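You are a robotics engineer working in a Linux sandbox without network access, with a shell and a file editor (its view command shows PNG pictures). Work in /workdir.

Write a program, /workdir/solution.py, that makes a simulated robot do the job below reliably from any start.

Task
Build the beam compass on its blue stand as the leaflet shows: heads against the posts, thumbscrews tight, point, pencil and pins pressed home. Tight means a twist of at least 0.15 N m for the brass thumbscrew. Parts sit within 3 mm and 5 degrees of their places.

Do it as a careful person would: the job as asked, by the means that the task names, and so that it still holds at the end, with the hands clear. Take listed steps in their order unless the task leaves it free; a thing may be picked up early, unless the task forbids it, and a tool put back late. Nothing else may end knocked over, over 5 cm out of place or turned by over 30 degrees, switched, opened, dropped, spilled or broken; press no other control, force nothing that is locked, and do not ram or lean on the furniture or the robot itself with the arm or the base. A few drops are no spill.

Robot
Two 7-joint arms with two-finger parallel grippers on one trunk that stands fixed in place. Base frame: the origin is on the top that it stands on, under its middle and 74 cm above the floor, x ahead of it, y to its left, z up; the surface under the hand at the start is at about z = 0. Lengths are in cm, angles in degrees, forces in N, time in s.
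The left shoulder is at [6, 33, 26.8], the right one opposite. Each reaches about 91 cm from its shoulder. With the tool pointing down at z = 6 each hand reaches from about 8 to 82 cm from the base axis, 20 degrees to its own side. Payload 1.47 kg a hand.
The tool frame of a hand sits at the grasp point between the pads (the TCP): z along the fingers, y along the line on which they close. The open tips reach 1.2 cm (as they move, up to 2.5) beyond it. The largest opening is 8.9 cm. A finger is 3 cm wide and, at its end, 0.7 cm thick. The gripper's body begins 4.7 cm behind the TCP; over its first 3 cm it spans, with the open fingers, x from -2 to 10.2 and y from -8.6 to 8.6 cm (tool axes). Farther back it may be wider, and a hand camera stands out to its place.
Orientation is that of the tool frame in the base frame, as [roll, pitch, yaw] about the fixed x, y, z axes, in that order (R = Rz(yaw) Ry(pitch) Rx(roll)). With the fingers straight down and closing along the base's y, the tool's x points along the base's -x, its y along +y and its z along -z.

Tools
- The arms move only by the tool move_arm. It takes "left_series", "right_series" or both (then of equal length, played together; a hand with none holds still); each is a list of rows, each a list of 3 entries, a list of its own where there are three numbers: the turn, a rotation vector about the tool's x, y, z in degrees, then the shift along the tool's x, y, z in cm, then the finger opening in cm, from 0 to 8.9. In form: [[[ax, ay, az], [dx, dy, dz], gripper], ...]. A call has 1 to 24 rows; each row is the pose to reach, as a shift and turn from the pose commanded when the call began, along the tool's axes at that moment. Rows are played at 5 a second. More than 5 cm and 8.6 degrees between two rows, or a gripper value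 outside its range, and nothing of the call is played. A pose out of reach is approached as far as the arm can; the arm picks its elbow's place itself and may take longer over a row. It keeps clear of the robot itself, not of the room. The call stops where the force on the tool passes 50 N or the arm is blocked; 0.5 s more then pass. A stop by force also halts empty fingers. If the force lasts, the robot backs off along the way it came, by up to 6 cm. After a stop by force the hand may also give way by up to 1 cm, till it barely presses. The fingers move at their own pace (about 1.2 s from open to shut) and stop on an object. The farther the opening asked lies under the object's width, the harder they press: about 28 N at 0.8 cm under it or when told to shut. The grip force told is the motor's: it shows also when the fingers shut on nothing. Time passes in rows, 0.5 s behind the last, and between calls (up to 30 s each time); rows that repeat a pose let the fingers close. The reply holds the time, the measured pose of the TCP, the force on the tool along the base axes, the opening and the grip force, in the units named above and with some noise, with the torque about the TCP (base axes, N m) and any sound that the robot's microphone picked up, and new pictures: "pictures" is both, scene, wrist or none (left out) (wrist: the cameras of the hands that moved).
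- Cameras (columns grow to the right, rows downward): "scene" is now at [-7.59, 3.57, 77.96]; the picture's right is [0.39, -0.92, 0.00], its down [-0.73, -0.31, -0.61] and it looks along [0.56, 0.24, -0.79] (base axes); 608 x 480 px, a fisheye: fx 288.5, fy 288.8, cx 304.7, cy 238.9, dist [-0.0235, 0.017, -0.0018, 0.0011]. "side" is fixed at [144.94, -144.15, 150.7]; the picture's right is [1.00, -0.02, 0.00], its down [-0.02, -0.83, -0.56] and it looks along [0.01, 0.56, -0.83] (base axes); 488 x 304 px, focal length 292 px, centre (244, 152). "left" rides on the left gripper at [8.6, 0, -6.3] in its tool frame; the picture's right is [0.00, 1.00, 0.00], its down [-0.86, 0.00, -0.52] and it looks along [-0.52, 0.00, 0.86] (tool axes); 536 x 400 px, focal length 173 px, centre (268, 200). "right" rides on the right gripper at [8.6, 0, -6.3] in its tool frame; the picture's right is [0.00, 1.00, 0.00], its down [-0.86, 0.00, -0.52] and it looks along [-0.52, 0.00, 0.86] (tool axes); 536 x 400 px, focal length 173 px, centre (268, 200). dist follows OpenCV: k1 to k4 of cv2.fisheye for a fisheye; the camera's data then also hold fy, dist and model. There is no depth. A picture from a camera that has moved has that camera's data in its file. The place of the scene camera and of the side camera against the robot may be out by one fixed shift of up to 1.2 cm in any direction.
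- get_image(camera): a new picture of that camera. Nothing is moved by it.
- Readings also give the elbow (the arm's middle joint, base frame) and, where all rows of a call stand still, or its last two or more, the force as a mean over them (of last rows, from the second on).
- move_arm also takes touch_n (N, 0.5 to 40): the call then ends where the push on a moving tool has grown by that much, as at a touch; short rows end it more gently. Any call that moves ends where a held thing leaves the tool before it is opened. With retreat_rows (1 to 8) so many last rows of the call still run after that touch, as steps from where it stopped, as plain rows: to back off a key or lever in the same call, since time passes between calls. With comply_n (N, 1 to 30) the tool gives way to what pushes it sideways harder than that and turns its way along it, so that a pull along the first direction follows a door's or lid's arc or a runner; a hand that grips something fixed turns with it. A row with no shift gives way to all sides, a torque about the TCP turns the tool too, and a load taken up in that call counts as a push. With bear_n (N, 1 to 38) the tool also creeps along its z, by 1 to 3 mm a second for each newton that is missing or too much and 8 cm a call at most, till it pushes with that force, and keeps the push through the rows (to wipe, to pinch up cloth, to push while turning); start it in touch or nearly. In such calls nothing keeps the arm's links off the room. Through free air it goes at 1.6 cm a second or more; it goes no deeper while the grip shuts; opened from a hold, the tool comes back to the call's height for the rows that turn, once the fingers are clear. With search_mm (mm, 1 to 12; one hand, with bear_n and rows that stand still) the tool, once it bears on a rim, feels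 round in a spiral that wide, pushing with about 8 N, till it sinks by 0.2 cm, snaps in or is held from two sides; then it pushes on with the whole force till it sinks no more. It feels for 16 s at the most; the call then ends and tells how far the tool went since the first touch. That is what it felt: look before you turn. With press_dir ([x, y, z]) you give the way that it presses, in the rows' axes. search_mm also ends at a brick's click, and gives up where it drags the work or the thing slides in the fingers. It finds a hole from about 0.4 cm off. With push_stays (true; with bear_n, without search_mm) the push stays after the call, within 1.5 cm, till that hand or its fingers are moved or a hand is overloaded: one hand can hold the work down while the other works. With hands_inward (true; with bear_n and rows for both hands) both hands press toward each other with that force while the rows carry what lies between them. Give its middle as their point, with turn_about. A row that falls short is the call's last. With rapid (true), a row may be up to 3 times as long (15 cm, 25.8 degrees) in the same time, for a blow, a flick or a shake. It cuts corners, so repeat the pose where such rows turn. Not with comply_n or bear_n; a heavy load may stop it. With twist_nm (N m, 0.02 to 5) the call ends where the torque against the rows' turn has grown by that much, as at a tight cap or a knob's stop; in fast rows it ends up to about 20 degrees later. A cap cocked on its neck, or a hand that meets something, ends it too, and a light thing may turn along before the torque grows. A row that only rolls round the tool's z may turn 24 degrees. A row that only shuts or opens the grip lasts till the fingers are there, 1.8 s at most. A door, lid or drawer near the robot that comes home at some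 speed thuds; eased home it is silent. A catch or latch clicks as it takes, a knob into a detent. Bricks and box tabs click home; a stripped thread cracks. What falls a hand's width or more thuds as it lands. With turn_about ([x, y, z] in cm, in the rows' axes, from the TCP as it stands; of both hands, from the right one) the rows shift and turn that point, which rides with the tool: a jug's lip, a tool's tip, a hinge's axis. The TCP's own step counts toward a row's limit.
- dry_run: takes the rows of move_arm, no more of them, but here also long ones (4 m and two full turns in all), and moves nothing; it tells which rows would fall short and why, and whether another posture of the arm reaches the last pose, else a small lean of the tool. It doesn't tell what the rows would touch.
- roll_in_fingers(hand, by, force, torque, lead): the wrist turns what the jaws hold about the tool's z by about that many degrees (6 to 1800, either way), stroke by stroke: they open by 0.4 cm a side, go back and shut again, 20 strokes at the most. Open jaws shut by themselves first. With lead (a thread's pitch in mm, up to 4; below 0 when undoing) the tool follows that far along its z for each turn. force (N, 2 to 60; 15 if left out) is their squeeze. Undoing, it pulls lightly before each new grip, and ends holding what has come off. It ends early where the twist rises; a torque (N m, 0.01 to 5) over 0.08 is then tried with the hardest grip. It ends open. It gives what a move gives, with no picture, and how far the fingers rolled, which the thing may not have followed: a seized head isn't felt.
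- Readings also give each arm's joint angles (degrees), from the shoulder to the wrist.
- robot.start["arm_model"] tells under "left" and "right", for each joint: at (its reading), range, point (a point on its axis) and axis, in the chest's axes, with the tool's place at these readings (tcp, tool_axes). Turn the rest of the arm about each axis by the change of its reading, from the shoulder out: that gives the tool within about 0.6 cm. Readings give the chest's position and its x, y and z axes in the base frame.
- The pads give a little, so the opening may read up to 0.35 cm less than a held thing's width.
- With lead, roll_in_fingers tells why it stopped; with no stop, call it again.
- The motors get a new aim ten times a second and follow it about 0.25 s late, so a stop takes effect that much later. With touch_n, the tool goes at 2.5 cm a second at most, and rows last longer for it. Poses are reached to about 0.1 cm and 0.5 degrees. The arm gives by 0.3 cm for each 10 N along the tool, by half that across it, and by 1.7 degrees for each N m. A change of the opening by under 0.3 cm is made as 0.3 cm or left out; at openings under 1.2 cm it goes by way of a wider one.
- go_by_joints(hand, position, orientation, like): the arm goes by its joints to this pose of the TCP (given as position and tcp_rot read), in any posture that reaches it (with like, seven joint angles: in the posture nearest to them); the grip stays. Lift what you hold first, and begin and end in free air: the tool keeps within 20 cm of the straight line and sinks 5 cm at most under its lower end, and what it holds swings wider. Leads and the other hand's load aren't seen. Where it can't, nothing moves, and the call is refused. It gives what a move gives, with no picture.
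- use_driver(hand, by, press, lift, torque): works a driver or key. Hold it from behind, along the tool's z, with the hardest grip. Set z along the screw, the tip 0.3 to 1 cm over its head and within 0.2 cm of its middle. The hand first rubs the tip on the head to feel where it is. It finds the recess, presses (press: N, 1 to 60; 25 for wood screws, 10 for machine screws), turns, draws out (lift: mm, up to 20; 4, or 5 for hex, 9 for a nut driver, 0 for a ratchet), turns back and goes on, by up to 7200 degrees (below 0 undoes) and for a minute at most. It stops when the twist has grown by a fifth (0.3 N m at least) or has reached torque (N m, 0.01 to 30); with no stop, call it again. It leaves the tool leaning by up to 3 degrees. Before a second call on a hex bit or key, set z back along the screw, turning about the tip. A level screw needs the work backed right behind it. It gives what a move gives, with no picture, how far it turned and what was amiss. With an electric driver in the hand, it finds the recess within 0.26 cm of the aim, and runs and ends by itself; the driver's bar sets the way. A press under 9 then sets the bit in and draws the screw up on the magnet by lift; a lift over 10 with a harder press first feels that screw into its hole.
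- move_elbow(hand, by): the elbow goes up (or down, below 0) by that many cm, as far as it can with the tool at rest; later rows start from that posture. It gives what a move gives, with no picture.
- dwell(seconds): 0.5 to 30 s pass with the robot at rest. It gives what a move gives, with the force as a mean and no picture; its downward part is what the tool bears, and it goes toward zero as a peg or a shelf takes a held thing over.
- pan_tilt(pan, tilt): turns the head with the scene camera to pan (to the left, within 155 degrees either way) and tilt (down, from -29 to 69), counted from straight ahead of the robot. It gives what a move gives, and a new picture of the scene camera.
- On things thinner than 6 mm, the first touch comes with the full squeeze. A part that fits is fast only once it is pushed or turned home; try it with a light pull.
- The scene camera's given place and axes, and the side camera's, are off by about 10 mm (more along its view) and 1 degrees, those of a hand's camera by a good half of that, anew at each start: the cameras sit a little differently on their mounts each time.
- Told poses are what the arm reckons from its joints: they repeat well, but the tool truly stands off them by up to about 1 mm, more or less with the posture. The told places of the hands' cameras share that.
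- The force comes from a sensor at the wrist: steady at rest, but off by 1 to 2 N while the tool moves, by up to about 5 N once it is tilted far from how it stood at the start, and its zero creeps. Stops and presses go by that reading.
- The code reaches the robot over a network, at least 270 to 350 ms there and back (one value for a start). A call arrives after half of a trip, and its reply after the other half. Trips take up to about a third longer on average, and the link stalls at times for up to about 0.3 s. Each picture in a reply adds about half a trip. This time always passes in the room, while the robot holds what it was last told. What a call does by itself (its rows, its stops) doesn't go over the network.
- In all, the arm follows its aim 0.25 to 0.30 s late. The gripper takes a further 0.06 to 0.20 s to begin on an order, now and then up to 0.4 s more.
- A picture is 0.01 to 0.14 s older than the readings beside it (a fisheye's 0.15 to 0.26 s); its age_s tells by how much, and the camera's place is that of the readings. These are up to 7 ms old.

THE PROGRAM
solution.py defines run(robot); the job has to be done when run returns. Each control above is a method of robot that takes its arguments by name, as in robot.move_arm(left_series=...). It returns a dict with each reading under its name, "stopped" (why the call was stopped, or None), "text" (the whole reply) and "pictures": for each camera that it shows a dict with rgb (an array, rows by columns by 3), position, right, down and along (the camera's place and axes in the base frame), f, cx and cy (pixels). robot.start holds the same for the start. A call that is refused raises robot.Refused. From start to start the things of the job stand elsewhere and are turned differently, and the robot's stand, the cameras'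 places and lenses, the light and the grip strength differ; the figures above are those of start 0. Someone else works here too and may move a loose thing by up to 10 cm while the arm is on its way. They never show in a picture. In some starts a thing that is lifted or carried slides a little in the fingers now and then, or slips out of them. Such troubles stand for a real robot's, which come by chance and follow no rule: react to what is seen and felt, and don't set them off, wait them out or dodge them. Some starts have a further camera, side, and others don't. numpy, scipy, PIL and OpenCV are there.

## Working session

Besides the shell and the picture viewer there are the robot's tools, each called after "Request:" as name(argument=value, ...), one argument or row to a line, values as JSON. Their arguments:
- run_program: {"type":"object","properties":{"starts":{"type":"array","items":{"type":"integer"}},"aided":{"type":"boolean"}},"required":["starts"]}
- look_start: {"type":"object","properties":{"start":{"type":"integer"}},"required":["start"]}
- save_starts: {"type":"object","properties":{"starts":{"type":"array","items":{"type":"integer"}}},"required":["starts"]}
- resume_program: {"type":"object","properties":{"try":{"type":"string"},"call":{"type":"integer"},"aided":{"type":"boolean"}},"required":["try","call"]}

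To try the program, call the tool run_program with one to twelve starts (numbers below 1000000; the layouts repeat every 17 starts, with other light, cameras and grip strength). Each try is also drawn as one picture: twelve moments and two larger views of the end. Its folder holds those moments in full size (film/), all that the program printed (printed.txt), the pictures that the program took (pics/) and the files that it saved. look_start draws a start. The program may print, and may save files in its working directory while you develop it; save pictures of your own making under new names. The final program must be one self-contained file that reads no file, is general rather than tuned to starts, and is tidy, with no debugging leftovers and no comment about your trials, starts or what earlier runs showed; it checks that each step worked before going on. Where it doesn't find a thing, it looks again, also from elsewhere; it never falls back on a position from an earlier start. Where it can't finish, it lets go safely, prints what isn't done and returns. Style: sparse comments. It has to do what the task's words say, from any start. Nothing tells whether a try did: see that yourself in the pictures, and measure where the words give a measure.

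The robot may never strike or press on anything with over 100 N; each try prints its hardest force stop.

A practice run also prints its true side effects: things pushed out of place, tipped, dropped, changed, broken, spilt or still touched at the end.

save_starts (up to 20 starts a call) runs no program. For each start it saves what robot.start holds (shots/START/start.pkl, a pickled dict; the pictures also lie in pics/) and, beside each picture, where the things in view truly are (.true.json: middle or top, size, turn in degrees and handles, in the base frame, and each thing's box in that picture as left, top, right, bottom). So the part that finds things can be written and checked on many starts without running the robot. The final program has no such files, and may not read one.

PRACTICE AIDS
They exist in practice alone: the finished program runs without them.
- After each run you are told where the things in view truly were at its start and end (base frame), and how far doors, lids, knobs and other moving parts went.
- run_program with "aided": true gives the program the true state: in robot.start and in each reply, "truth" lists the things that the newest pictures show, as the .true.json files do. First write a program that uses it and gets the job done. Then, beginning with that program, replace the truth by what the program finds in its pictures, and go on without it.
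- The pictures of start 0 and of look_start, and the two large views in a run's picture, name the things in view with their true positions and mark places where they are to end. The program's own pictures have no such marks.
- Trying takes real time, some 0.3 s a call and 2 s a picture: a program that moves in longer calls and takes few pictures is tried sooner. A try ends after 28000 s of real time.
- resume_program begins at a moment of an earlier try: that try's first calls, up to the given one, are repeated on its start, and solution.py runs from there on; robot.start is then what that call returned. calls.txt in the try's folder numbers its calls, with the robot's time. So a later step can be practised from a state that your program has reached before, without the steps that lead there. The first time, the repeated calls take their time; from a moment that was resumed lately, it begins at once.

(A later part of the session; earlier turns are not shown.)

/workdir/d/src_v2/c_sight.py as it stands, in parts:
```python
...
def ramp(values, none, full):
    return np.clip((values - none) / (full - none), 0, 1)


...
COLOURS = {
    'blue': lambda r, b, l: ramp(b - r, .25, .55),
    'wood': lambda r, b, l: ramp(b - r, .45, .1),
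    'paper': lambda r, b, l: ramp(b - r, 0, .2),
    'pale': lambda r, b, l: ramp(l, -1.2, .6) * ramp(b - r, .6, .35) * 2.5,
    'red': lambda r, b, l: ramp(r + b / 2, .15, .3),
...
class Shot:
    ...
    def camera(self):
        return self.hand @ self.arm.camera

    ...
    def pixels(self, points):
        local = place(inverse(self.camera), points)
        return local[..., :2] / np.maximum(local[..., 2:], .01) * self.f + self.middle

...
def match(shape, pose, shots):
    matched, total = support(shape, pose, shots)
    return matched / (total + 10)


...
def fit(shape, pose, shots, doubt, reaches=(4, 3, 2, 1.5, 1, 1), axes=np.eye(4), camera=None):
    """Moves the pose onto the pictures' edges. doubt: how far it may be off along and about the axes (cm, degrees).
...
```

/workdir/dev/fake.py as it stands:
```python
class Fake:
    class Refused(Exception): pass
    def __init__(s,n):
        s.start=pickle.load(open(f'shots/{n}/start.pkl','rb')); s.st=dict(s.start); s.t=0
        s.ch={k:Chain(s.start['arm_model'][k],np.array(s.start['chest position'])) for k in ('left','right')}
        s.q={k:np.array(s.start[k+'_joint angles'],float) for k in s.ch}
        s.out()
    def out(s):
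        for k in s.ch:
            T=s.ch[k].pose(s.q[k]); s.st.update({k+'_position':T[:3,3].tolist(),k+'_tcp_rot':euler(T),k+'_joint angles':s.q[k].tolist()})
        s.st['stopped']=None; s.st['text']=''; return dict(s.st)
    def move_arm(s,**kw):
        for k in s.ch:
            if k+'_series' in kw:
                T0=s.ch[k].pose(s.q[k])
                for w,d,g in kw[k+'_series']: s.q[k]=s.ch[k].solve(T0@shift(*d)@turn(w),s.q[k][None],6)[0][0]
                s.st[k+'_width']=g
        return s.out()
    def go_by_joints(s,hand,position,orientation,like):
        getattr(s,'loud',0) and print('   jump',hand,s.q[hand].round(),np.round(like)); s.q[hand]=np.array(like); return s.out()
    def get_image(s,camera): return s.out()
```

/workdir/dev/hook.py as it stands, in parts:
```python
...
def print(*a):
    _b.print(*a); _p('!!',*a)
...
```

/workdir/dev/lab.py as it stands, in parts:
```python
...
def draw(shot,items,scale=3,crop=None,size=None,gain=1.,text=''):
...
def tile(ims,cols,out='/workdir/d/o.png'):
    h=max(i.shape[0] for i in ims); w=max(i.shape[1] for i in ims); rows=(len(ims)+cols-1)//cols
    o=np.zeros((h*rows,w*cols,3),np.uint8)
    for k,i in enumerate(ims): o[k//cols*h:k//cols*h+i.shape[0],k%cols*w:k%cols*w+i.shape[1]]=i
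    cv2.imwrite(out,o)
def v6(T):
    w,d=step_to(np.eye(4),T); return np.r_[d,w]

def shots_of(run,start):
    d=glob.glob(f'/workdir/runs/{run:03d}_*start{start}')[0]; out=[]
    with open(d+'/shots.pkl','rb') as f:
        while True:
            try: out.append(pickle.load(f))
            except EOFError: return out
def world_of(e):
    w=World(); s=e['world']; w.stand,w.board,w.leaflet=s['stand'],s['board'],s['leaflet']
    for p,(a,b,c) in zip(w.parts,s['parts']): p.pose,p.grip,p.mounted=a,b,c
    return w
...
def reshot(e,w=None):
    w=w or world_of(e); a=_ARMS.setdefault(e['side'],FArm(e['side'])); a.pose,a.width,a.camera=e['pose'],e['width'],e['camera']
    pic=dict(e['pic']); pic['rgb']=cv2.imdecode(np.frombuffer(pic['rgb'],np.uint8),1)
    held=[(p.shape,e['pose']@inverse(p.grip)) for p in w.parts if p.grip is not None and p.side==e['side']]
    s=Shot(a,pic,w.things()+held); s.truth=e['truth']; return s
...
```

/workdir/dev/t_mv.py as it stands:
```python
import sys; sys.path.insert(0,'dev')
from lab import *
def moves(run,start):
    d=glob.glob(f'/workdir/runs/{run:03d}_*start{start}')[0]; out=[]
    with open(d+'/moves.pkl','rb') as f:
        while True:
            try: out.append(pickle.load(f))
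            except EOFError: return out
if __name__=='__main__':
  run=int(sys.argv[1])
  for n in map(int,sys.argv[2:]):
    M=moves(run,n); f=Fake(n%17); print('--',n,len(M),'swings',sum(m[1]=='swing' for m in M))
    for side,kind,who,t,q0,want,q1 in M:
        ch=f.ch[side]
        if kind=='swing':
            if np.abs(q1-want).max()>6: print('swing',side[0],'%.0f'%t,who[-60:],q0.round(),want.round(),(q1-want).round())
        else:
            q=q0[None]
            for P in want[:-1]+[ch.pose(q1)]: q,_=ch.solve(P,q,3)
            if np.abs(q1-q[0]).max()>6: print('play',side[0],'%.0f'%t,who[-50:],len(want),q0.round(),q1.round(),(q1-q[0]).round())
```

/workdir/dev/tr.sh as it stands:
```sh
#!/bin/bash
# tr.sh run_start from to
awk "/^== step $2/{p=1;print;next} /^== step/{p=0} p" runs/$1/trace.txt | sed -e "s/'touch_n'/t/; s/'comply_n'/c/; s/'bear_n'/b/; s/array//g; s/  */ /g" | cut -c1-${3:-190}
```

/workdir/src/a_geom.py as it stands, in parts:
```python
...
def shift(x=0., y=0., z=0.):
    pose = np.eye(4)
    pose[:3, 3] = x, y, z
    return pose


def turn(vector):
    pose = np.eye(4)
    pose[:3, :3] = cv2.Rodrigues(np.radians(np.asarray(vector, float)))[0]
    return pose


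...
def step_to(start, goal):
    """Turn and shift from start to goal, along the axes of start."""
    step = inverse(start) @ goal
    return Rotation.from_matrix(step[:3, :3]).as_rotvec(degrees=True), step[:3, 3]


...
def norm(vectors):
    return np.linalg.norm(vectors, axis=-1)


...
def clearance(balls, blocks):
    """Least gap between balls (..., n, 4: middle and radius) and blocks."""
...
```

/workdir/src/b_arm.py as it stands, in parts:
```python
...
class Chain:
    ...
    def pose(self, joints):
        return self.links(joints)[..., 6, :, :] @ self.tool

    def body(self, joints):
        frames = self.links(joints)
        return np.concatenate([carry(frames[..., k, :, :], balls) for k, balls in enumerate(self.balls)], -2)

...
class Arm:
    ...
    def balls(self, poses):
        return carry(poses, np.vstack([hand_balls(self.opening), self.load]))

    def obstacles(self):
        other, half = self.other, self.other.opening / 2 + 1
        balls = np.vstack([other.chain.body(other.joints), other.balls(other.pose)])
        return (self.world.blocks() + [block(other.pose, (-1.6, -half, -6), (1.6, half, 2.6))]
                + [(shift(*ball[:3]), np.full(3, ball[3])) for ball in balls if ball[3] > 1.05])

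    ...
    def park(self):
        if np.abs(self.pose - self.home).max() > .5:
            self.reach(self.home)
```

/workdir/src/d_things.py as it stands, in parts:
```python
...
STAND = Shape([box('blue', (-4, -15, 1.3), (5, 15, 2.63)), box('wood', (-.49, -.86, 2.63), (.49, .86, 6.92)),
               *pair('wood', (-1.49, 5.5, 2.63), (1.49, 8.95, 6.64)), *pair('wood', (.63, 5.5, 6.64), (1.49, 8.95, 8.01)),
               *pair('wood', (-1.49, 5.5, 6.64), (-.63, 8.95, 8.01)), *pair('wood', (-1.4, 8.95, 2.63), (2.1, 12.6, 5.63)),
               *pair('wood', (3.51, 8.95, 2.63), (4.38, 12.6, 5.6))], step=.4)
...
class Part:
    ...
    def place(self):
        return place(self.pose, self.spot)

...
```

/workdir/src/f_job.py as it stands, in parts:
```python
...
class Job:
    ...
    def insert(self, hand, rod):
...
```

```bash
cd /workdir && cat > dev/t_ref2.py <<'E'
import sys,re; sys.path.insert(0,'dev')
from t_mv import *
f=Fake(0)
def feat(side,q0,q1):
    ch=f.ch[side]; tr=np.linspace(q0,q1,41); T=ch.pose(tr); w,d=step_to(T[0],T[-1])
    S=np.array([T[0]@shift(*d*t)@turn(w*t) for t in np.linspace(0,1,41)])
    odev=max(min(norm(step_to(a,b)[0]) for b in S[::2]) for a in T[::4])
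    up=T[:,2,:3]; away=np.degrees(np.arccos(np.clip(up@up[0],-1,1)))
    P=T[:,:3,3]
    return dict(odev=odev,away=away.max(),awayend=away[-1],exc=away.max()-away[-1],span=np.abs(q1-q0).max(),sink=min(P[0,2],P[-1,2])-P[:,2].min())
ok=[];bad=[]
for n in (4,5,7,8,9,11,12,13,16):
    for side,kind,who,t,q0,want,q1 in moves(50,n):
        if kind=='swing' and np.abs(q1-q0).max()>30 and re.search(r'(insert|lay|thread|seat_beam)>reach',who): ok.append((side,q0,q1,feat(side,q0,q1),who))
    for l in open(f'runs/050_start{n}/trace.txt'):
        m=re.match(r'\s+REFUSED (\w+) \[(.*?)\] \[(.*?)\]',l)
        if m: q0,q1=(np.array(m[k].split(),float) for k in (2,3)); bad.append((m[1],q0,q1,feat(m[1],q0,q1)))
seen=[]
for b in bad:
    if all(np.abs(b[1]-s[1]).max()+np.abs(b[2]-s[2]).max()>15 for s in seen): seen.append(b); print(b[0],b[1].round(),b[2].round(),{k:round(v) for k,v in b[3].items()})
print(len(ok))
for o in sorted(ok,key=lambda o:-o[3]['exc'])[:14]: print(o[0],o[1].round(),o[2].round(),{k:round(v) for k,v in o[3].items()},o[4][-30:])
E
python3 dev/t_ref2.py
```

```text
right [ 110.   36. -102.  144.   46.   54.  121.] [ 80. -15. -65. 130. -15.  65. 120.] {'odev': 13, 'away': 17, 'awayend': 7, 'exc': 10, 'span': 60, 'sink': 2}
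left [ 147.   23. -108.  154.  -33.   50.  151.] [ 80. -15. -65. 130. -15.  65.   0.] {'odev': 25, 'away': 62, 'awayend': 54, 'exc': 8, 'span': 151, 'sink': 3}
right [ 83. -12. -57. 144. -31.  55. 139.] [  94.  -49. -100.  151.   59.   51. -145.] {'odev': 74, 'away': 74, 'awayend': 74, 'exc': 0, 'span': 284, 'sink': 0}
left [ 62.  -8. -58. 144. -11.  41. 144.] [ 137.  -42. -136.  121.   46.   86. -143.] {'odev': 128, 'away': 90, 'awayend': 90, 'exc': 0, 'span': 287, 'sink': 0}
left [ 91.  48. -98. 138.  45.  79. 148.] [ 142.  -85. -104.   92.    4.   97. -103.] {'odev': 153, 'away': 74, 'awayend': 74, 'exc': 0, 'span': 251, 'sink': 0}
right [  95.   40. -124.  159.   61.   59. -112.] [ 130.  -80. -106.   96.    4.  105. -107.] {'odev': 6, 'away': 74, 'awayend': 74, 'exc': 0, 'span': 120, 'sink': 0}
left [ 76. -11. -52. 146. -12.  41.  78.] [ 137.  -42. -136.  121.   46.   86. -142.] {'odev': 45, 'away': 91, 'awayend': 91, 'exc': 0, 'span': 220, 'sink': 0}
left [ 119.   46. -122.  161.   64.   63. -113.] [ 142.  -85. -103.   92.    3.   98. -103.] {'odev': 13, 'away': 75, 'awayend': 75, 'exc': 0, 'span': 131, 'sink': 0}
right [ 68.   2. -81. 139.   4.  41. 118.] [  73.  -81. -107.  148.    5.   50. -112.] {'odev': 113, 'away': 90, 'awayend': 90, 'exc': 0, 'span': 230, 'sink': 0}
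right [ 73.  19. -87. 137.  27.  45.  98.] [  73.  -80. -107.  148.    5.   51. -113.] {'odev': 112, 'away': 90, 'awayend': 90, 'exc': 0, 'span': 211, 'sink': 0}
86
left [ 109.  -45. -138.  108.   10.   99. -144.] [ 73. -22. -43. 137. -17.  61. 102.] {'odev': 97, 'away': 90, 'awayend': 73, 'exc': 17, 'span': 246, 'sink': 0} tighten>insert>reach
right [ 87. -94. -68. 164. -69. 100. 140.] [ 87. -27. -65. 144. -31.  52. 135.] {'odev': 6, 'away': 6, 'awayend': 1, 'exc': 5, 'span': 67, 'sink': 0} slide_head>thread>reach
right [ 111.   33. -103.  145.   42.   52.  123.] [ 62.  32. -52. 112.  31.  52. -51.] {'odev': 95, 'away': 3, 'awayend': 0, 'exc': 3, 'span': 174, 'sink': 0} sert>fetch>rearrange>lay>reach
right [ 85. -68. -68. 156. -72.  91. 140.] [ 76. -13. -62. 130. -13.  64.  -2.] {'odev': 11, 'away': 27, 'awayend': 24, 'exc': 3, 'span': 142, 'sink': 0} tighten>insert>reach
right [  96.   37. -102.  145.   46.   55.  124.] [ 57.  31. -58. 116.  34.  52.  72.] {'odev': 3, 'away': 3, 'awayend': 1, 'exc': 2, 'span': 52, 'sink': 1} sert>fetch>rearrange>lay>reach
right [113. -69. -79. 142. -68.  79. -60.] [ 68.  -9. -43. 148. -10.  39. 123.] {'odev': 110, 'away': 3, 'awayend': 1, 'exc': 2, 'span': 184, 'sink': 0} read>fetch>rearrange>lay>reach
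right [ 69.  25. -61. 110.  26.  61. 132.] [ 88. -15. -59. 141. -17.  48. 132.] {'odev': 3, 'away': 2, 'awayend': 0, 'exc': 2, 'span': 43, 'sink': 0} slide_head>thread>reach
left [ 74.  -8. -62. 143. -10.  42.  20.] [ 92. -54. -71. 144. -54.  71. -34.] {'odev': 3, 'away': 2, 'awayend': 1, 'exc': 2, 'span': 53, 'sink': 0} slide_head>thread>reach
left [ 70. -41. -55. 148. -37.  64.  86.] [102. -78. -72. 142. -68.  92. -24.] {'odev': 2, 'away': 2, 'awayend': 0, 'exc': 1, 'span': 110, 'sink': 0} slide_head>thread>reach
left [ 46.  36.  -3.  86.   0.  59. 121.] [ 76. -13. -62. 130. -13.  65.  -2.] {'odev': 14, 'away': 10, 'awayend': 9, 'exc': 1, 'span': 123, 'sink': 0} seat_beam>reach
left [ 79.  38. -52. 101.  32.  60.  97.] [ 92.  -1. -52. 132.  -1.  49. -49.] {'odev': 3, 'away': 3, 'awayend': 2, 'exc': 1, 'span': 146, 'sink': 0} seat_beam>reach
left [ 77. -20. -54. 151. -24.  44. 141.] [102. -48. -74. 142. -51.  66. -29.] {'odev': 94, 'away': 1, 'awayend': 0, 'exc': 1, 'span': 170, 'sink': 0} slide_head>thread>reach
left [ 66. -33. -55. 157. -36.  50. 150.] [ 95. -82. -76. 148. -74.  91.  19.] {'odev': 3, 'away': 2, 'awayend': 1, 'exc': 1, 'span': 132, 'sink': 0} read>fetch>rearrange>lay>reach
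right [ 80. -12. -52. 146. -13.  42. 124.] [ 63.  23. -53. 109.  22.  58.  45.] {'odev': 2, 'away': 2, 'awayend': 1, 'exc': 1, 'span': 79, 'sink': 0} read>fetch>rearrange>lay>reach
```

```bash
cd /workdir && dev/tr.sh 050_start7 'press the right pin' 230 | grep -v "sight.*\(steel\|pencil\|thumb\)" | head -40; echo; dev/tr.sh 050_start5 'slide_head the dark' 230 | head -14
```

```text
== step press the right pin t=1318 cpu 141 real 2544
 shot 94 r t=1329 press>insert>fetch>find>close_ups>look
 shot 95 r t=1333 press>insert>fetch>find>close_ups>look
 sight 0.70 0.70 0.27 0.27 stop pin [ 40.89 -29.78 1.49 -108.18 -32.24 -108.62] m=0.70 [94, 95] err [ 0. 0.01 -0.01] tilt 90
 plan fetch the right pin 0.9s cost 34 ('pick', ([ 42.89, -28.47, 3.59]), ([180. , -0.23, 33.19]), 'put z', ([0.01, 1. , 0. ]), 'x', ([ 0.01, -0. , 1. ]), 'grip', ([2.1, 0. , 2.4]))
 shot 96 r t=1342 press>insert>fetch>pick>grasp
 confirm d=[ 0.03 -0.03 -0. ] stop pin [ 40.94 -29.83 1.48 -107.34 -33.3 -107.86] m=0.37 [96] err [ 0.03 -0.01 -0.02] tilt 90
 r grasp {t: 5} off [-0.02 -0.03 0. ] at [ 42.88 -28.51 4.59] F [ 0. 0.7 -0.1] w 2.4 
 r grasp {t: 5} off [ 0.02 -0.01 0.03] at [ 42.93 -28.49 3.62] F [-0.2 0.5 -0.1] w 2.4 
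 shot 97 r t=1348 press>insert>fetch>pick>grasp
 confirm d=[-0.01 0. -0. ] stop pin [ 40.94 -29.84 1.47 -106.76 -33.87 -107.5 ] m=0.26 [96, 97] err [ 0.03 -0.01 -0.02] tilt 90
!! the right pin: it no longer lies where it was seen
 shot 98 r t=1353 survey>look
 shot 99 r t=1356 survey>look
 sight 0.62 0.28 0.24 0.24 stop pin [ 40.88 -29.76 1.68 -108.66 -32.04 -108.56] m=0.62 [98, 99] err [-0.01 0.03 0.18] tilt 90
 shot 100 r t=1362 press>insert>fetch>find>close_ups>look
 shot 101 r t=1366 press>insert>fetch>find>close_ups>look
 sight 0.70 0.70 0.30 0.27 stop pin [ 40.87 -29.76 1.4 -108.05 -32.19 -108.73] m=0.70 [100, 101] err [-0.02 0.04 -0.1 ] tilt 90
 plan fetch the right pin 0.9s cost 45 ('pick', ([ 42.87, -28.45, 3.59]), ([-180. , -0.36, 33.18]), 'put z', ([0.01, 1. , 0. ]), 'x', ([ 0.01, -0. , 1. ]), 'grip', ([2.1, 0. , 2.4]))
 shot 102 r t=1374 press>insert>fetch>pick>grasp
 confirm d=[ 0. -0.07 -0. ] stop pin [ 40.88 -29.84 1.47 -107.57 -32.76 -108.34] m=0.37 [102] err [-0.02 -0.03 -0.02] tilt 90
 r grasp {t: 5} off [-0.01 0.04 0.02] at [ 42.84 -28.47 4.61] F [-0.1 0.8 -0.2] w 2.4 
 r grasp {t: 5} off [ 0.01 -0.02 -0.03] at [ 42.87 -28.53 3.56] F [-0.1 0.8 0. ] w 2.4 
 shot 103 r t=1380 press>insert>fetch>pick>grasp
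 confirm d=[-0.01 0.02 0. ] stop pin [ 40.85 -29.79 1.47 -108.79 -31.04 -109.65] m=0.26 [102, 103] err [-0.03 -0.01 -0.02] tilt 90
!! the right pin: it no longer lies where it was seen
 shot 104 r t=1385 survey>look
 shot 105 r t=1388 survey>look
 sight 0.63 0.28 0.27 0.25 stop pin [ 40.89 -29.79 1.71 -108.95 -31.57 -108.96] m=0.63 [104, 105] err [ 0.02 -0.01 0.21] tilt 90
 shot 106 r t=1395 press>insert>fetch>find>close_ups>look
 shot 107 r t=1399 press>insert>fetch>find>close_ups>look
 sight 0.68 0.68 0.35 0.27 stop pin [ 40.93 -29.76 1.48 -108.12 -32.55 -108.42] m=0.68 [106, 107] err [ 0.04 0.04 -0.02] tilt 90
 plan fetch the right pin 1.0s cost 34 ('pick', ([ 42.92, -28.44, 3.59]), ([179.94, -0.14, 33.45]), 'put z', ([0.01, 1. , 0. ]), 'x', ([ 0.01, -0. , 1. ]), 'grip', ([2.1, 0. , 2.4]))
 shot 108 r t=1407 press>insert>fetch>pick>grasp
 confirm d=[-0.03 -0.05 -0. ] stop pin [ 40.91 -29.82 1.48 -107.65 -33.11 -108.02] m=0.38 [108] err [ 0.01 -0.01 -0.02] tilt 90
 r grasp {t: 5} off [ 0.04 -0. -0.03] at [ 42.92 -28.48 4.56] F [-0.1 0.5 -0.1] w 2.4 
 r grasp {t: 5} off [-0.05 0.01 0.01] at [ 42.84 -28.47 3.6 ] F [0.1 0.7 0. ] w 2.4 
 shot 109 r t=1412 press>insert>fetch>pick>grasp
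 confirm d=[-0.03 -0.02 0. ] stop pin [ 40.87 -29.85 1.48 -107.45 -33.32 -107.88] m=0.28 [108, 109] err [-0.03 -0.03 -0.02] tilt 90
!! the right pin: it no longer lies where it was seen

== step slide_head the dark head t=86 cpu 29 real 236
 shot 22 r t=155 slide_head>thread>fetch>find>close_ups>look
 shot 23 r t=158 slide_head>thread>fetch>find>close_ups>look
 sight 0.65 0.65 0.23 0.08 dark [ 31.76 -15.81 0.96 -1.18 0.87 -80.99] m=0.65 [22, 23] err [-0.1 -0.03 0.06] tilt 0
 plan fetch the dark head 1.7s cost 18 ('pick', ([ 31.18, -17.16, 3.67]), ([179.9 , 1.35, 9. ]), 'put z', ([-0., 0., -1.]), 'x', ([0., 1., 0.]), 'grip', ([ 1.25, -0.85, 2.71]))
 shot 24 r t=167 slide_head>thread>fetch>pick>grasp
 confirm d=[ 0.13 -0.03 -0. ] dark [ 31.88 -15.83 0.94 -1.22 0.95 -80.93] m=0.10 [24] err [-6.87 -1.36 0.04] tilt 0
!! the dark head: it no longer lies where it was seen
 shot 25 r t=172 survey>look
 shot 26 r t=174 survey>look
 sight 0.67 0.22 0.20 dark [ 38.89 -14.35 1.08 0.63 0.79 -87.71] m=0.67 [25, 26] err [-0.06 0.07 0.16] tilt 0
 sight 0.53 0.20 0.12 0.06 thumbscrew [ 39.86 -22.25 1.07 6.09 -73.07 8.29] m=0.53 [25, 26] err [-0.02 0.12 -0.03] tilt 74
 sight 0.83 0.16 0.11 0.09 steel [ 48.54 -17.71 0.83 0.21 -0.16 1.46] m=0.42 [25, 26] err [ 0.03 0.28 -0.1 ] tilt 1
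 sight 0.62 0.37 0.27 0.25 stop pin [ 43.74 -26.38 1.47 26.7 -87.16 26.62] m=0.62 [25, 26] err [-0.07 0.11 -0.03] tilt 90
```

```bash
cd /workdir && dev/tr.sh 050_start8 'tighten the right' 230 | grep -v "sight.*\(steel\|pencil\|stop pin\)" | head -70
```

```text
== step tighten the right thumbscrew t=392 cpu 76 real 828
 shot 44 r t=405 tighten>insert>fetch>find>close_ups>look
 shot 45 r t=408 tighten>insert>fetch>find>close_ups>look
 sight 0.49 0.49 0.17 0.08 thumbscrew [ 42.12 -30.41 1.18 38.95 -65.74 52.56] m=0.49 [44, 45] err [-0.05 -0.08 0.09] tilt 73
 plan fetch the right thumbscrew 0.3s cost 1000 None
 plan rearrange the right thumbscrew 14.6s cost 48 ('pick', ([ 41.26, -32.91, 5.15]), ([163.22, -0.08, -28.6 ]), 'put z', ([-0.5 , -0.24, -0.83]), 'x', ([ 0.87, -0.14, -0.48]), 'grip', ([ 2.45, -1.93, 3.65]))
 shot 46 r t=439 tighten>insert>fetch>rearrange>pick>grasp
 confirm d=[-0.05 0.11 -0. ] thumbscrew [ 42.04 -30.29 1.14 22.31 -77.58 78.24] m=0.42 [46] err [-0.1 0.03 0.05] tilt 73
 r grasp {t: 5} off [-0.03 -0.05 -0.02] at [ 41.32 -32.6 6.09] F [-0.3 0.2 -0.3] w 2.2 
 r grasp {t: 5} off [ 0.04 -0.02 0.02] at [ 41.26 -32.82 5.17] F [-0.1 0. -0.1] w 2.2 
 shot 47 r t=445 tighten>insert>fetch>rearrange>pick>grasp
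 confirm d=[-0.03 -0.03 0. ] thumbscrew [ 41.99 -30.32 1.12 22.57 -76.76 79.06] m=0.41 [46, 47] err [-0.13 -0. 0.05] tilt 73
 r lay {t: 3} off [ 0.02 0.01 -0.04] at [ 40.97 -21.45 5.76] F [ 0. -0.3 -0.9] w 1.07 
 r lay {t: 3} off [0.02 0.02 0.67] at [ 40.97 -21.44 4.7 ] F [-0.4 -0.4 0.4] w 1.07 TOUCH 
 shot 48 r t=466 tighten>insert>fetch>find>close_ups>look
 shot 49 r t=469 tighten>insert>fetch>find>close_ups>look
 sight 0.42 0.42 0.30 0.29 thumbscrew [ 39.1 -18.66 1.11 56.85 -55.79 77.28] m=0.42 [48, 49] err [ 0.03 -0.06 0.04] tilt 74
 plan fetch the right thumbscrew 1.8s cost 33 ('pick', ([ 39.17, -22.52, 4.03]), ([179.82, -17.49, -89.09]), 'put z', ([0.01, 1. , 0.01]), 'x', ([ 0.01, -0.01, 1. ]), 'grip', ([1.59, 0. , 4.55]))
 shot 50 r t=479 tighten>insert>fetch>pick>grasp
 confirm d=[-0.07 0.04 -0. ] thumbscrew [ 39.03 -18.61 1.15 57.04 -56.03 77.13] m=0.49 [50] err [-0.04 -0.02 0.07] tilt 74
 r grasp {t: 5} off [ 0.05 -0.02 -0. ] at [ 39.14 -22.21 4.97] F [-0.8 -0.2 -0.5] w 3.6 
 r grasp {t: 5} off [-0.02 -0.03 0.02] at [ 39.08 -22.52 4.04] F [-0.2 0.1 -0.3] w 3.6 
 shot 51 r t=484 tighten>insert>fetch>pick>grasp
 confirm d=[ 0.05 -0. -0. ] thumbscrew [ 39.12 -18.61 1.16 56.72 -56.83 75.99] m=0.45 [50, 51] err [ 0.01 -0.03 0.07] tilt 74
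 REFUSED right [ 83.2 -12.3 -57.2 144.3 -31.1 55.1 138.7] [ 93.71 -49.03 -99.79 150.87 58.68 50.66 -145.38] it found no way there; nothing moved
!! the right thumbscrew: it found no way there; nothing moved
 r recover {} off [ 0.01 -0.06 -0.02] at [ 39.13 -22.56 16. ] F [-0.5 -0.2 -0.3] w 0.0 stopped in row 6 (right hand): the held thing left the tool; the commanded pose is now the measured one 
 r lay {t: 3} off [-0.01 -0.03 -0.01] at [ 39.1 -22.53 5.3 ] F [-0.3 -0.3 -0.1] w 0.0 
 r lay {t: 3} off [ 0.02 -0. 1.38] at [ 39.12 -22.5 4.91] F [-0.2 -0.3 0. ] w 0.0 TOUCH 
 shot 52 r t=512 survey>look
 shot 53 r t=515 survey>look
 sight 0.39 0.12 0.07 thumbscrew [ 39.01 -20.75 5.05 -1.05 -179.73 0.12] m=0.39 [52, 53] err [ 0. 0.04 -0.06] tilt 180
 shot 54 r t=522 tighten>insert>fetch>find>close_ups>look
 shot 55 r t=526 tighten>insert>fetch>find>close_ups>look
 sight 0.37 0.36 0.30 0.20 thumbscrew [ 39.02 -20.81 5.31 -3.2 -178.84 0.08] m=0.37 [54, 55] err [-0.02 -0.01 0.2 ] tilt 180
 shot 56 r t=530 tighten>insert>fetch>find>leads>look
 sight 0.34 0.28 0.25 0.25 thumbscrew [ 38.98 -20.89 5.04 1.16 179.89 -0.54] m=0.34 [56] err [-0.02 -0.1 -0.07] tilt 180
 shot 57 r t=533 tighten>insert>fetch>find>close_ups>look
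 shot 58 r t=537 tighten>insert>fetch>find>close_ups>look
 sight 0.40 0.40 0.31 0.19 thumbscrew [ 39.02 -20.82 5.07 0.24 -179.21 1.74] m=0.40 [57, 58] err [-0.01 -0.06 -0.03] tilt 180
 plan fetch the right thumbscrew 1.3s cost 1000 None
 plan rearrange the right thumbscrew 17.2s cost 1000 None
 SHOVE the right thumbscrew
 r shove {t: 4} off [0.01 0.01 0.01] at [ 40.43 -21.27 6.35] F [-0.2 -0.4 -0.4] w 0.0 
 r shove {t: 4} off [-0.01 -0.04 0.01] at [ 36.55 -20.28 6.35] F [-0.3 -0.3 -0.2] w 0.0 
 shot 59 r t=585 tighten>insert>fetch>find>close_ups>look
 shot 60 r t=588 tighten>insert>fetch>find>close_ups>look
 sight 0.38 0.22 0.10 0.04 thumbscrew [ 38.9 -20.84 4.94 0.04 179.68 0.48] m=0.38 [59, 60] err [ 0.01 -0.03 -0.16] tilt 180
 shot 61 r t=592 tighten>insert>fetch>find>leads>look
 sight 0.40 0.31 0.26 0.25 thumbscrew [ 38.91 -20.88 5. -0.89 -179.82 0.93] m=0.40 [61] err [ 0.01 -0.1 -0.1 ] tilt 180
 shot 62 r t=594 tighten>insert>fetch>find>close_ups>look
 shot 63 r t=598 tighten>insert>fetch>find>close_ups>look
 sight 0.40 0.39 0.32 0.30 thumbscrew [ 38.95 -20.86 5.07 -0.8 -179.47 1.82] m=0.40 [62, 63] err [ 0.03 -0.11 -0.04] tilt 180
 plan fetch the right thumbscrew 1.4s cost 1000 None
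 plan rearrange the right thumbscrew 15.8s cost 1000 None
 SHOVE the right thumbscrew
 r shove {t: 4} off [ 0.03 -0.02 0.41] at [ 40.01 -19.89 6.75] F [-0.3 -0.2 0.3] w 0.0 TOUCH 
 shot 64 r t=641 tighten>insert>fetch>find>close_ups>look
 shot 65 r t=644 tighten>insert>fetch>find>close_ups>look
 sight 0.38 0.38 0.29 0.22 thumbscrew [ 38.97 -20.86 5.22 -0.55 -179.34 0.96] m=0.38 [64, 65] err [ 0.04 -0.09 0.11] tilt 180
 plan fetch the right thumbscrew 2.7s cost 1000 None
 plan rearrange the right thumbscrew 16.4s cost 1000 None
 SHOVE the right thumbscrew
 r shove {t: 4} off [ 0.05 -0.04 -0.01] at [ 40.42 -20.55 6.32] F [-0.1 -0.2 -0.4] w 0.0 
 r shove {t: 4} off [ 0.06 -0.04 0. ] at [ 36.57 -21.59 6.33] F [ 0.1 -0.3 -0.4] w 0.0 
 shot 66 r t=691 tighten>insert>fetch>find>close_ups>look
 shot 67 r t=694 tighten>insert>fetch>find>close_ups>look
 sight 0.35 0.18 0.10 0.03 thumbscrew [ 38.83 -20.98 4.98 2.78 -179.92 -1.27] m=0.35 [66, 67] err [ 0.03 -0.05 -0.13] tilt 180
 shot 68 r t=698 tighten>insert>fetch>find>leads>look
 sight 0.40 0.35 0.26 0.25 thumbscrew [ 38.86 -20.98 5.02 -1.38 -179.53 1.29] m=0.40 [68] err [ 0.05 -0.11 -0.08] tilt 180
```

```bash
cd /workdir && dev/tr.sh 050_start9 'press the right pin' 200 | grep -v "sight.*\(steel\|pencil\|thumb\)" | grep -B22 -A6 "does not stand"; cat > dev/t_s.py <<'E'
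import sys; sys.path.insert(0,'dev')
from lab import *
for n in range(17):
    f=Fake(n); job=Job(f)
    out=[]
    for h in job.hands.values():
        bl=h.obstacles(); out.append('%s %s %s body %.1f hand %.1f'%(h.side[0],h.joints.round(),h.pose[:3,3].round(),clearance(h.chain.body(h.joints),bl),clearance(h.balls(h.pose),bl)))
    for h in list(job.hands.values())[::-1]:
        try: h.park()
        except Trouble as t: out.append(str(t))
    print(n,*out)
E
python3 dev/t_s.py
```

```text
 shot 114 r t=1521 press>inspect>glance
 locate d=[-0.09 0.08 -0.02] compass stand [38.86 5.24 -0.02 -0.22 0.14 0.11] m=0.46 [113, 114] err [-0.03 0.06 -0.02] tilt 0
 locate d=[0.02 0.03 0.11] beam [38.89 5.19 6.79 -0.33 0.12 0.18] m=0.48 [113, 114] err [-0.01 -0.01 0.09] tilt 2
 inspect d=[0.08 0.04 0.07] stop pin [39.01 -9.57 8.11 -0.11 0.52 0.18] m=0.44 [113, 114] err [0.02 0.04 0. ] tilt 2
 inspect d=[0.08 0.03 0.03] stop pin [39.01 -9.57 8.12 -0.09 0.55 0.18] m=0.45 [113, 114] err [0.02 0.03 0.01] tilt 2
 inspect d=[0.08 0.06 0.34] stop pin [39.01 -9.54 8.05 -0.2 0.52 0.18] m=0.44 [113, 114] err [ 0.02 0.06 -0.06] tilt 2
 l touch {t: 3} off [ 0.01 -0.02 0.55] at [38.85 11.92 10.93] F [0.4 0.6 1.3] w 0.0 TOUCH 
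 felt -0.05 holding
 l holding {b: 15, 'push_stays': True, c: 1} off [-0.02 -0.03 -0.03] at [38.83 11.89 10.9 ] F [ 0.1 1. 14.7] w 0.0 
 r touch {t: 3} off [0.01 0.03 0.95] at [39.04 -9.53 12.72] F [-0.8 -0.3 1.3] w 0.0 TOUCH 
 felt 0.35 press
 r press {t: 14, c: 1} off [0.18 0.02 2.14] at [39.22 -9.51 12.71] F [-0.8 -0.9 2.2] w 0.0 TOUCH 
 r press {t: 22, c: 1} off [0.08 0.13 2.02] at [39.3 -9.38 12.59] F [-1.4 -0.6 2.4] w 0.0 TOUCH 
 HEARD snap
 r press {t: 30, c: 1} off [0.06 0.05 1.59] at [39.36 -9.33 12.16] F [-1.4 -1. 3.5] w 0.0 TOUCH snap
 shot 115 r t=1565 press>inspect>glance
 shot 116 r t=1567 press>inspect>glance
 locate d=[ 0.08 0.5 -0.02] compass stand [38.94 5.74 -0.02 0.01 0.02 -0.05] m=0.54 [115, 116] err [ 0.04 0.54 -0.02] tilt 0
 locate d=[-0.05 0.06 -0.09] beam [38.92 5.75 6.6 -0.4 0.18 0. ] m=0.47 [115, 116] err [ 0.02 0.55 -0.1 ] tilt 2
 inspect d=[-0.02 0. 0.03] stop pin [38.91 -9.04 8.15 -0.41 0.02 0. ] m=0.13 [115, 116] err [-0.09 0.56 0.54] tilt 2
 inspect d=[-0.02 0. 0.05] stop pin [38.91 -9.04 8.15 -0.43 0.08 0. ] m=0.13 [115, 116] err [-0.09 0.57 0.54] tilt 2
 inspect d=[ 0.04 -0.04 -0.12] stop pin [38.96 -9.08 7.61 -0.21 0.42 0.01] m=0.17 [115, 116] err [-0.04 0.52 0. ] tilt 2
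!! the right pin: it does not stand in its hole
 shot 117 r t=1571 survey>look
 shot 118 r t=1574 survey>look
 sight 0.35 0.34 0.31 0.25 stop pin [ 42.39 -58.43 0.57 102.66 -39.8 102.47] m=0.35 [117, 118] err [ 4.19 -49.56 -8.13] tilt 2
 shot 119 r t=1581 press>insert>fetch>find>close_ups>look
 shot 120 r t=1584 press>insert>fetch>find>close_ups>look
 sight 0.36 0.28 0.27 0.26 stop pin [ 37.28 -9.71 3.07 -1.27 179.96 0.06] m=0.43 [119, 120] err [-1.72 -0.11 -6.72] tilt 2
0 l [  63.   56. -112.  108.   50.   97.  126.] [50. 45. 29.] body 0.4 hand 9.2 r [  57.  -31.  -45.  126.  -22.   78. -159.] [ 43. -33.  29.] body 5.1 hand 19.0
1 l [  67.  -53.  -49.  129.  -37.   91. -148.] [39. 36. 30.] body -1.4 hand 17.6 r [  77.  -46.  -55.  123.  -36.   88. -146.] [ 43. -33.  30.] body 6.5 hand 19.3
2 l [-12. -12.  -9. 117.  -2.  75. 160.] [45. 49. 30.] body -2.0 hand 5.1 r [  43.    2.    4.   91.   -0.   86. -133.] [39.  3. 37.] body 3.9 hand 20.0
3 l [  64.  -41.  -39.  134.  -24.   81. -144.] [38. 26. 29.] body 3.3 hand 16.4 r [   6.    5.   23.  106.   -2.   70. -151.] [ 50. -10.  26.] body 0.0 hand 15.8
4 l [  45.  -34.  -35.  135.  -19.   75. -160.] [40. 32. 27.] body 4.1 hand 16.6 r [  28.    2.    8.  108.   -0.   69. -145.] [46. -5. 26.] body 2.4 hand 16.1
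5 l [  66.  -43.  -42.  125.  -27.   90. -147.] [39. 30. 33.] body 2.2 hand 12.3 r [  31.   10.   10.   83.   -2.   87. -139.] [46.  0. 36.] body 2.7 hand 12.3
6 l [  55.  -46.  -30.  125.  -21.   96. -150.] [34. 31. 37.] body 2.9 hand 19.3 r [ -38.   38.   54.   81.  -31.   76. -162.] [ 67. -33.  22.] body -4.4 hand 12.1 the right arm finds no free way
7 l [  83.  -46.  -45.  122.  -30.   94. -134.] [39. 25. 34.] body 1.9 hand 15.9 r [  49.  -15.  -11.  123.   -3.   72. -141.] [38. -9. 29.] body 4.4 hand 15.9
8 l [  57.  -45.  -32.  129.  -22.   91. -148.] [36. 30. 34.] body 2.8 hand 17.5 r [  31.    1.    4.   96.   -0.   83. -146.] [46. -6. 35.] body 2.7 hand 18.7
9 l [  74.  -26.  -65.  120.  -25.   73. -161.] [49. 34. 26.] body 6.2 hand 16.0 r [  81.  -52.  -59.  128.  -42.   87. -142.] [ 43. -33.  26.] body 6.8 hand 16.0
10 l [  72.  -62.  -39.  126.  -35.  106. -140.] [34. 35. 35.] body -2.8 hand 18.9 r [ -40.   41.   59.   81.  -35.   78. -160.] [ 67. -33.  22.] body -4.5 hand 12.0 the right arm finds no free way
11 l [  84.  -49.  -57.  124.  -39.   89. -140.] [44. 31. 29.] body -0.4 hand 18.6 r [  45.   -8.  -16.  116.   -2.   72. -150.] [ 45. -13.  29.] body 4.0 hand 18.3
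12 l [  86.  -50.  -45.  122.  -33.   98. -132.] [38. 26. 35.] body 0.6 hand 17.5 r [  46.  -17.   -9.  122.   -3.   75. -142.] [ 38. -10.  30.] body 4.2 hand 17.1
13 l [  72.  -27.  -43.  125.  -18.   76. -143.] [42. 20. 29.] body 6.2 hand 17.6 r [  83.  -23.  -50.  121.  -18.   75. -140.] [ 43. -17.  29.] body 6.9 hand 17.6
14 l [  34.  -33.  -30.  130.  -16.   79. -169.] [40. 35. 30.] body 3.1 hand 18.3 r [  84.  -53.  -56.  122.  -41.   94. -141.] [ 43. -33.  30.] body 6.9 hand 19.9
15 l [  58.  -50.  -31.  127.  -24.   98. -147.] [34. 32. 36.] body 1.3 hand 18.5 r [ -36.   37.   52.   81.  -29.   76. -163.] [ 67. -33.  22.] body -4.3 hand 12.1 the right arm finds no free way
16 l [  81.  -47.  -46.  126.  -32.   90. -134.] [39. 25. 32.] body 1.2 hand 16.6 r [  48.  -17.  -10.  116.   -3.   81. -141.] [ 38. -10.  34.] body 4.3 hand 16.6
```

```bash
cd /workdir && cat > dev/t_a.py <<'E'
import sys; sys.path.insert(0,'dev')
from lab import *
E=shots_of(50,9); e=E[115]; w=world_of(e); s=reshot(e,w)
print(v6(w.stand),e['pose'][:3,3], s.camera[:3,3])
bad=shift(0.08,.5,0)@w.stand
c=s.pixels(place(w.stand,(0,-9,4)))
tile([draw(s,[(STAND,w.stand)],4,c,(150,220),1.3),draw(s,[(STAND,bad)],4,c,(150,220),1.3),draw(s,[],4,c,(150,220),1.3)],3)
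E
python3 dev/t_a.py
```

```text
[38.86  5.24  0.    0.    0.    0.11] [42.06 -9.58 18.3 ] [ 41.34 -17.79  25.05]
```

View /workdir/d/o.png

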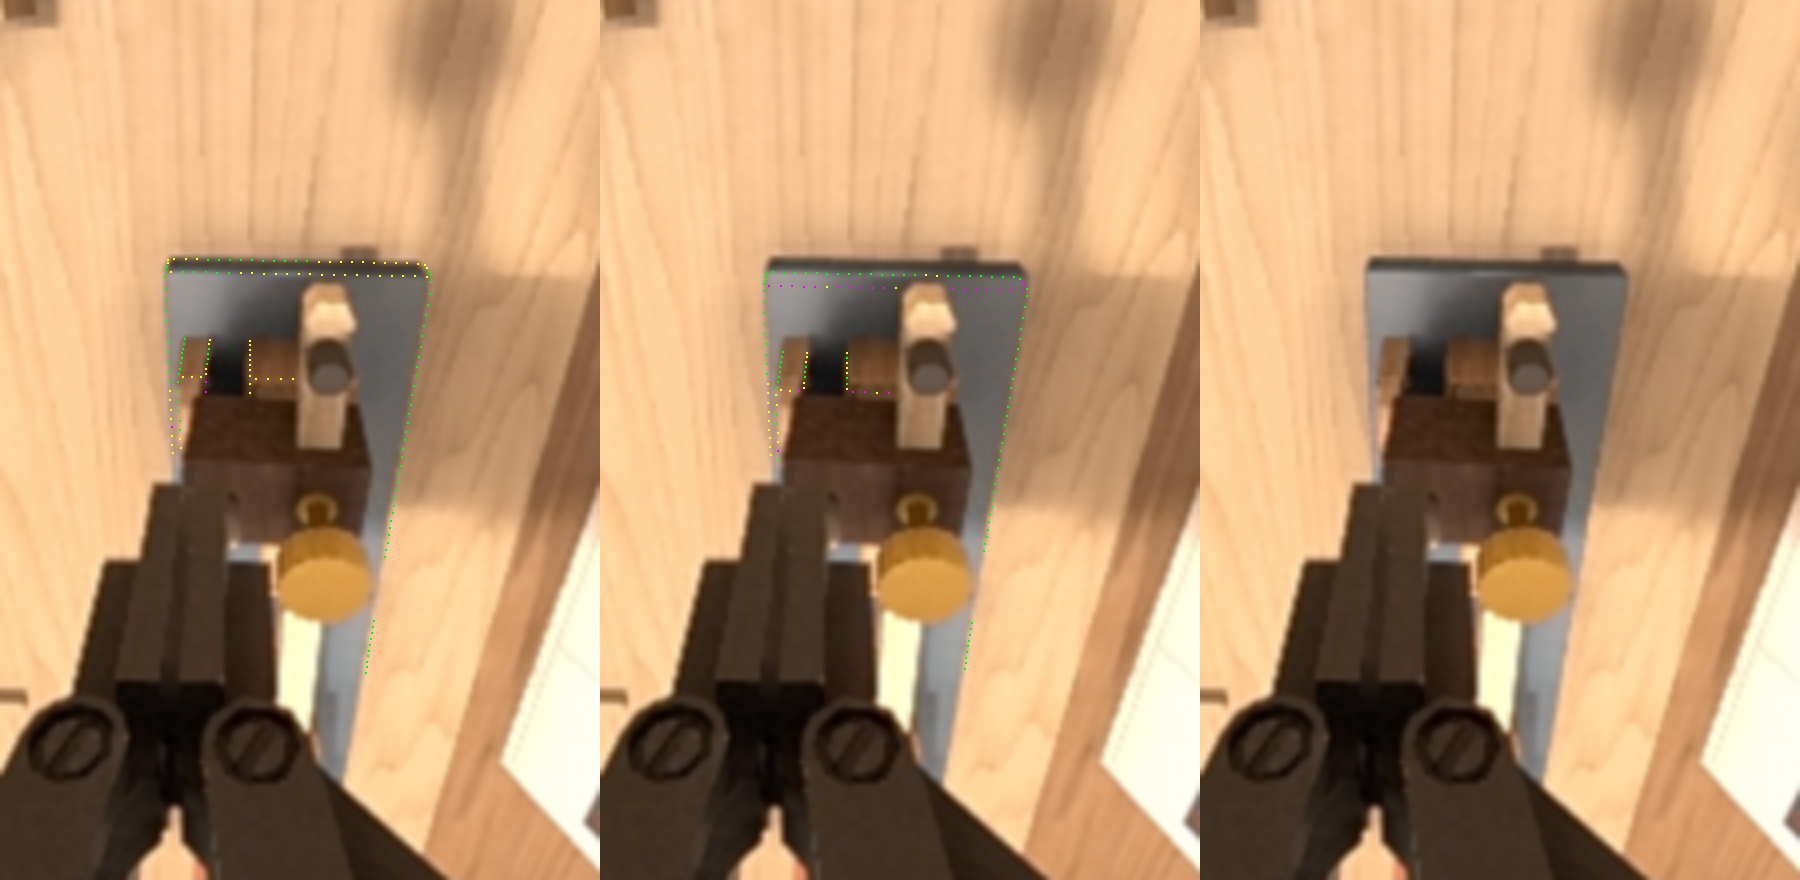

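```bash
cd /workdir && cat > dev/t_st2.py <<'E'
import sys,re,collections; sys.path.insert(0,'dev')
from lab import *
def groups(run,n):
    d=glob.glob(f'runs/{run:03d}_*start{n}')[0]; step=''
    for l in open(d+'/trace.txt'):
        if l.startswith('== step'): step=l.split()[2]+(' pin' if 'pin' in l else '')
        m=re.match(r'\s+locate d=.*?\] compass stand \[.*?\] m=\S+ \[(.*?)\]',l)
        if m: yield step,[int(k) for k in m[1].split(',')]
V={'old':COLOURS['blue'],'l4':lambda r,b,l:ramp(b-r-np.minimum(l,0)/4,.25,.55),
   'l3':lambda r,b,l:ramp(b-r+.35*ramp(l,-.5,-1.1),.25,.55), 'soft':lambda r,b,l:ramp(b-r-np.minimum(l,0)/5,.2,.45)}
D=collections.defaultdict(list)
if __name__=='__main__':
  for run,ns in ((50,(4,5,7,8,9,11,12,13,16)),(49,(9,))):
    for n in ns:
        E=shots_of(run,n)
        for step,ks in groups(run,n):
            T=[t['centre'] for k in ks for t in E[k]['truth'] if t['name']=='compass stand']
            if not T: continue
            w=world_of(E[ks[-1]]); S=[reshot(E[k]) for k in ks]; tag=E[ks[0]]['tag'].replace('>glance','')
            true=shift(*(np.array(T[-1])-place(w.stand,(.5,0,4.6)))[:2])@w.stand
            for name,f in V.items():
                COLOURS['blue']=f
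                for s in S: s.maps.pop('blue',None)
                for dy in (-.3,.3):
                    r=fit(STAND,shift(0,dy)@true,S,(.5,.5,.3,.3,.3,1.5),(6,4,3,2,1.5,1,1))
                    D[step,tag,name].append(np.r_[place(r,(.5,0,4.6))-T[-1],match(STAND,r,S)])
  for k in sorted(D):
    a=np.array(D[k]); print(k,len(a),'rms',np.sqrt((a[:,:3]**2).mean(0)),'max',np.abs(a[:,:3]).max(0),'m %.2f %.2f'%(a[:,3].min(),a[:,3].mean()))
E
time python3 dev/t_st2.py
```

```text
('press', 'press>insert', 'l3') 28 rms [0.06 0.06 0.05] max [0.11 0.11 0.1 ] m 0.46 0.51
('press', 'press>insert', 'l4') 28 rms [0.06 0.06 0.05] max [0.11 0.11 0.11] m 0.46 0.51
('press', 'press>insert', 'old') 28 rms [0.06 0.06 0.05] max [0.11 0.11 0.1 ] m 0.46 0.50
('press', 'press>insert', 'soft') 28 rms [0.06 0.06 0.05] max [0.11 0.11 0.1 ] m 0.46 0.51
('press', 'press>inspect', 'l3') 56 rms [0.05 0.05 0.06] max [0.13 0.12 0.16] m 0.47 0.60
('press', 'press>inspect', 'l4') 56 rms [0.05 0.05 0.06] max [0.13 0.12 0.16] m 0.47 0.60
('press', 'press>inspect', 'old') 56 rms [0.05 0.19 0.06] max [0.13 0.35 0.19] m 0.47 0.57
('press', 'press>inspect', 'soft') 56 rms [0.05 0.05 0.06] max [0.13 0.12 0.16] m 0.47 0.60
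('press pin', 'press>insert', 'l3') 14 rms [0.06 0.08 0.09] max [0.13 0.13 0.15] m 0.44 0.48
('press pin', 'press>insert', 'l4') 14 rms [0.06 0.08 0.09] max [0.13 0.12 0.16] m 0.45 0.49
('press pin', 'press>insert', 'old') 14 rms [0.06 0.08 0.09] max [0.13 0.13 0.15] m 0.40 0.45
('press pin', 'press>insert', 'soft') 14 rms [0.06 0.08 0.09] max [0.13 0.13 0.16] m 0.45 0.49
('press pin', 'press>inspect', 'l3') 28 rms [0.05 0.05 0.06] max [0.09 0.09 0.12] m 0.53 0.58
('press pin', 'press>inspect', 'l4') 28 rms [0.05 0.06 0.05] max [0.09 0.09 0.12] m 0.53 0.59
('press pin', 'press>inspect', 'old') 28 rms [0.05 0.16 0.05] max [0.09 0.55 0.12] m 0.46 0.55
('press pin', 'press>inspect', 'soft') 28 rms [0.05 0.05 0.05] max [0.09 0.09 0.12] m 0.53 0.59
('seat_beam', 'seat_beam', 'l3') 40 rms [0.04 0.08 0.05] max [0.08 0.17 0.11] m 0.44 0.52
('seat_beam', 'seat_beam', 'l4') 40 rms [0.04 0.08 0.05] max [0.08 0.17 0.11] m 0.44 0.52
('seat_beam', 'seat_beam', 'old') 40 rms [0.04 0.08 0.05] max [0.08 0.17 0.11] m 0.43 0.52
('seat_beam', 'seat_beam', 'soft') 40 rms [0.04 0.08 0.05] max [0.08 0.17 0.11] m 0.43 0.52
('slide_head', 'slide_head', 'l3') 62 rms [0.05 0.09 0.07] max [0.15 0.48 0.2 ] m 0.43 0.54
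('slide_head', 'slide_head', 'l4') 62 rms [0.05 0.07 0.07] max [0.15 0.48 0.2 ] m 0.44 0.55
('slide_head', 'slide_head', 'old') 62 rms [0.05 0.2  0.07] max [0.15 0.51 0.2 ] m 0.43 0.52
('slide_head', 'slide_head', 'soft') 62 rms [0.05 0.07 0.07] max [0.15 0.48 0.2 ] m 0.43 0.55
('slide_head', 'slide_head>thread', 'l3') 40 rms [0.06 0.05 0.06] max [0.15 0.13 0.13] m 0.41 0.53
('slide_head', 'slide_head>thread', 'l4') 40 rms [0.06 0.05 0.06] max [0.14 0.13 0.13] m 0.41 0.53
('slide_head', 'slide_head>thread', 'old') 40 rms [0.06 0.05 0.06] max [0.14 0.13 0.13] m 0.41 0.50
('slide_head', 'slide_head>thread', 'soft') 40 rms [0.06 0.05 0.06] max [0.15 0.13 0.13] m 0.40 0.53
('tighten', 'tighten>insert', 'l3') 30 rms [0.07 0.07 0.06] max [0.15 0.13 0.1 ] m 0.31 0.44
('tighten', 'tighten>insert', 'l4') 30 rms [0.07 0.07 0.06] max [0.15 0.14 0.1 ] m 0.31 0.44
('tighten', 'tighten>insert', 'old') 30 rms [0.07 0.09 0.05] max [0.15 0.22 0.1 ] m 0.31 0.43
('tighten', 'tighten>insert', 'soft') 30 rms [0.07 0.07 0.06] max [0.15 0.13 0.1 ] m 0.31 0.45
('tighten', 'tighten>inspect', 'l3') 60 rms [0.07 0.05 0.05] max [0.13 0.13 0.12] m 0.40 0.50
('tighten', 'tighten>inspect', 'l4') 60 rms [0.07 0.05 0.05] max [0.13 0.12 0.13] m 0.40 0.51
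('tighten', 'tighten>inspect', 'old') 60 rms [0.07 0.05 0.05] max [0.13 0.13 0.14] m 0.40 0.49
('tighten', 'tighten>inspect', 'soft') 60 rms [0.07 0.05 0.05] max [0.13 0.13 0.14] m 0.41 0.51
real	2m30.869s
user	2m28.452s
sys	0m0.563s
```

```bash
cd /workdir && sed -i "s/    'blue': lambda r, b, l: ramp(b - r, .25, .55),/    'blue': lambda r, b, l: ramp(b - r - np.minimum(l, 0) \/ 4, .25, .55),/" src/c_sight.py && cat > dev/t_a.py <<'E'
import sys; sys.path.insert(0,'dev')
from t_st2 import *
ims=[]
for run,ns in ((50,(4,5,7,8,9,11,12,13,16)),(49,(9,))):
    for n in ns:
        E=shots_of(run,n)
        for step,ks in groups(run,n):
            T=[t['centre'] for k in ks for t in E[k]['truth'] if t['name']=='compass stand']
            if not T or E[ks[0]]['tag']!='slide_head>glance': continue
            w=world_of(E[ks[-1]]); S=[reshot(E[k]) for k in ks]
            true=shift(*(np.array(T[-1])-place(w.stand,(.5,0,4.6)))[:2])@w.stand
            for dy in (-.3,0,.3):
                r=fit(STAND,shift(0,dy)@true,S,(.5,.5,.3,.3,.3,1.5),(6,4,3,2,1.5,1,1)); e=place(r,(.5,0,4.6))-T[-1]
                if abs(e[1])>.13:
                    print(run,n,ks,dy,e,match(STAND,r,S),match(STAND,fit(STAND,true,S,(.5,.5,.3,.3,.3,1.5),(1.5,1,1)),S))
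                    c=S[0].pixels(place(true,(0,12*S[0].arm.sign,4))); ims+=[draw(S[0],[(STAND,r)],4,c,(150,200),1.3),draw(S[0],[(STAND,true)],4,c,(150,200),1.3)]
tile(ims[:4],4)
E
python3 dev/t_a.py
```

```text
50 11 [38, 39] 0.3 [ 0.03  0.48 -0.03] 0.44319045525448025 0.4923053065103668
```

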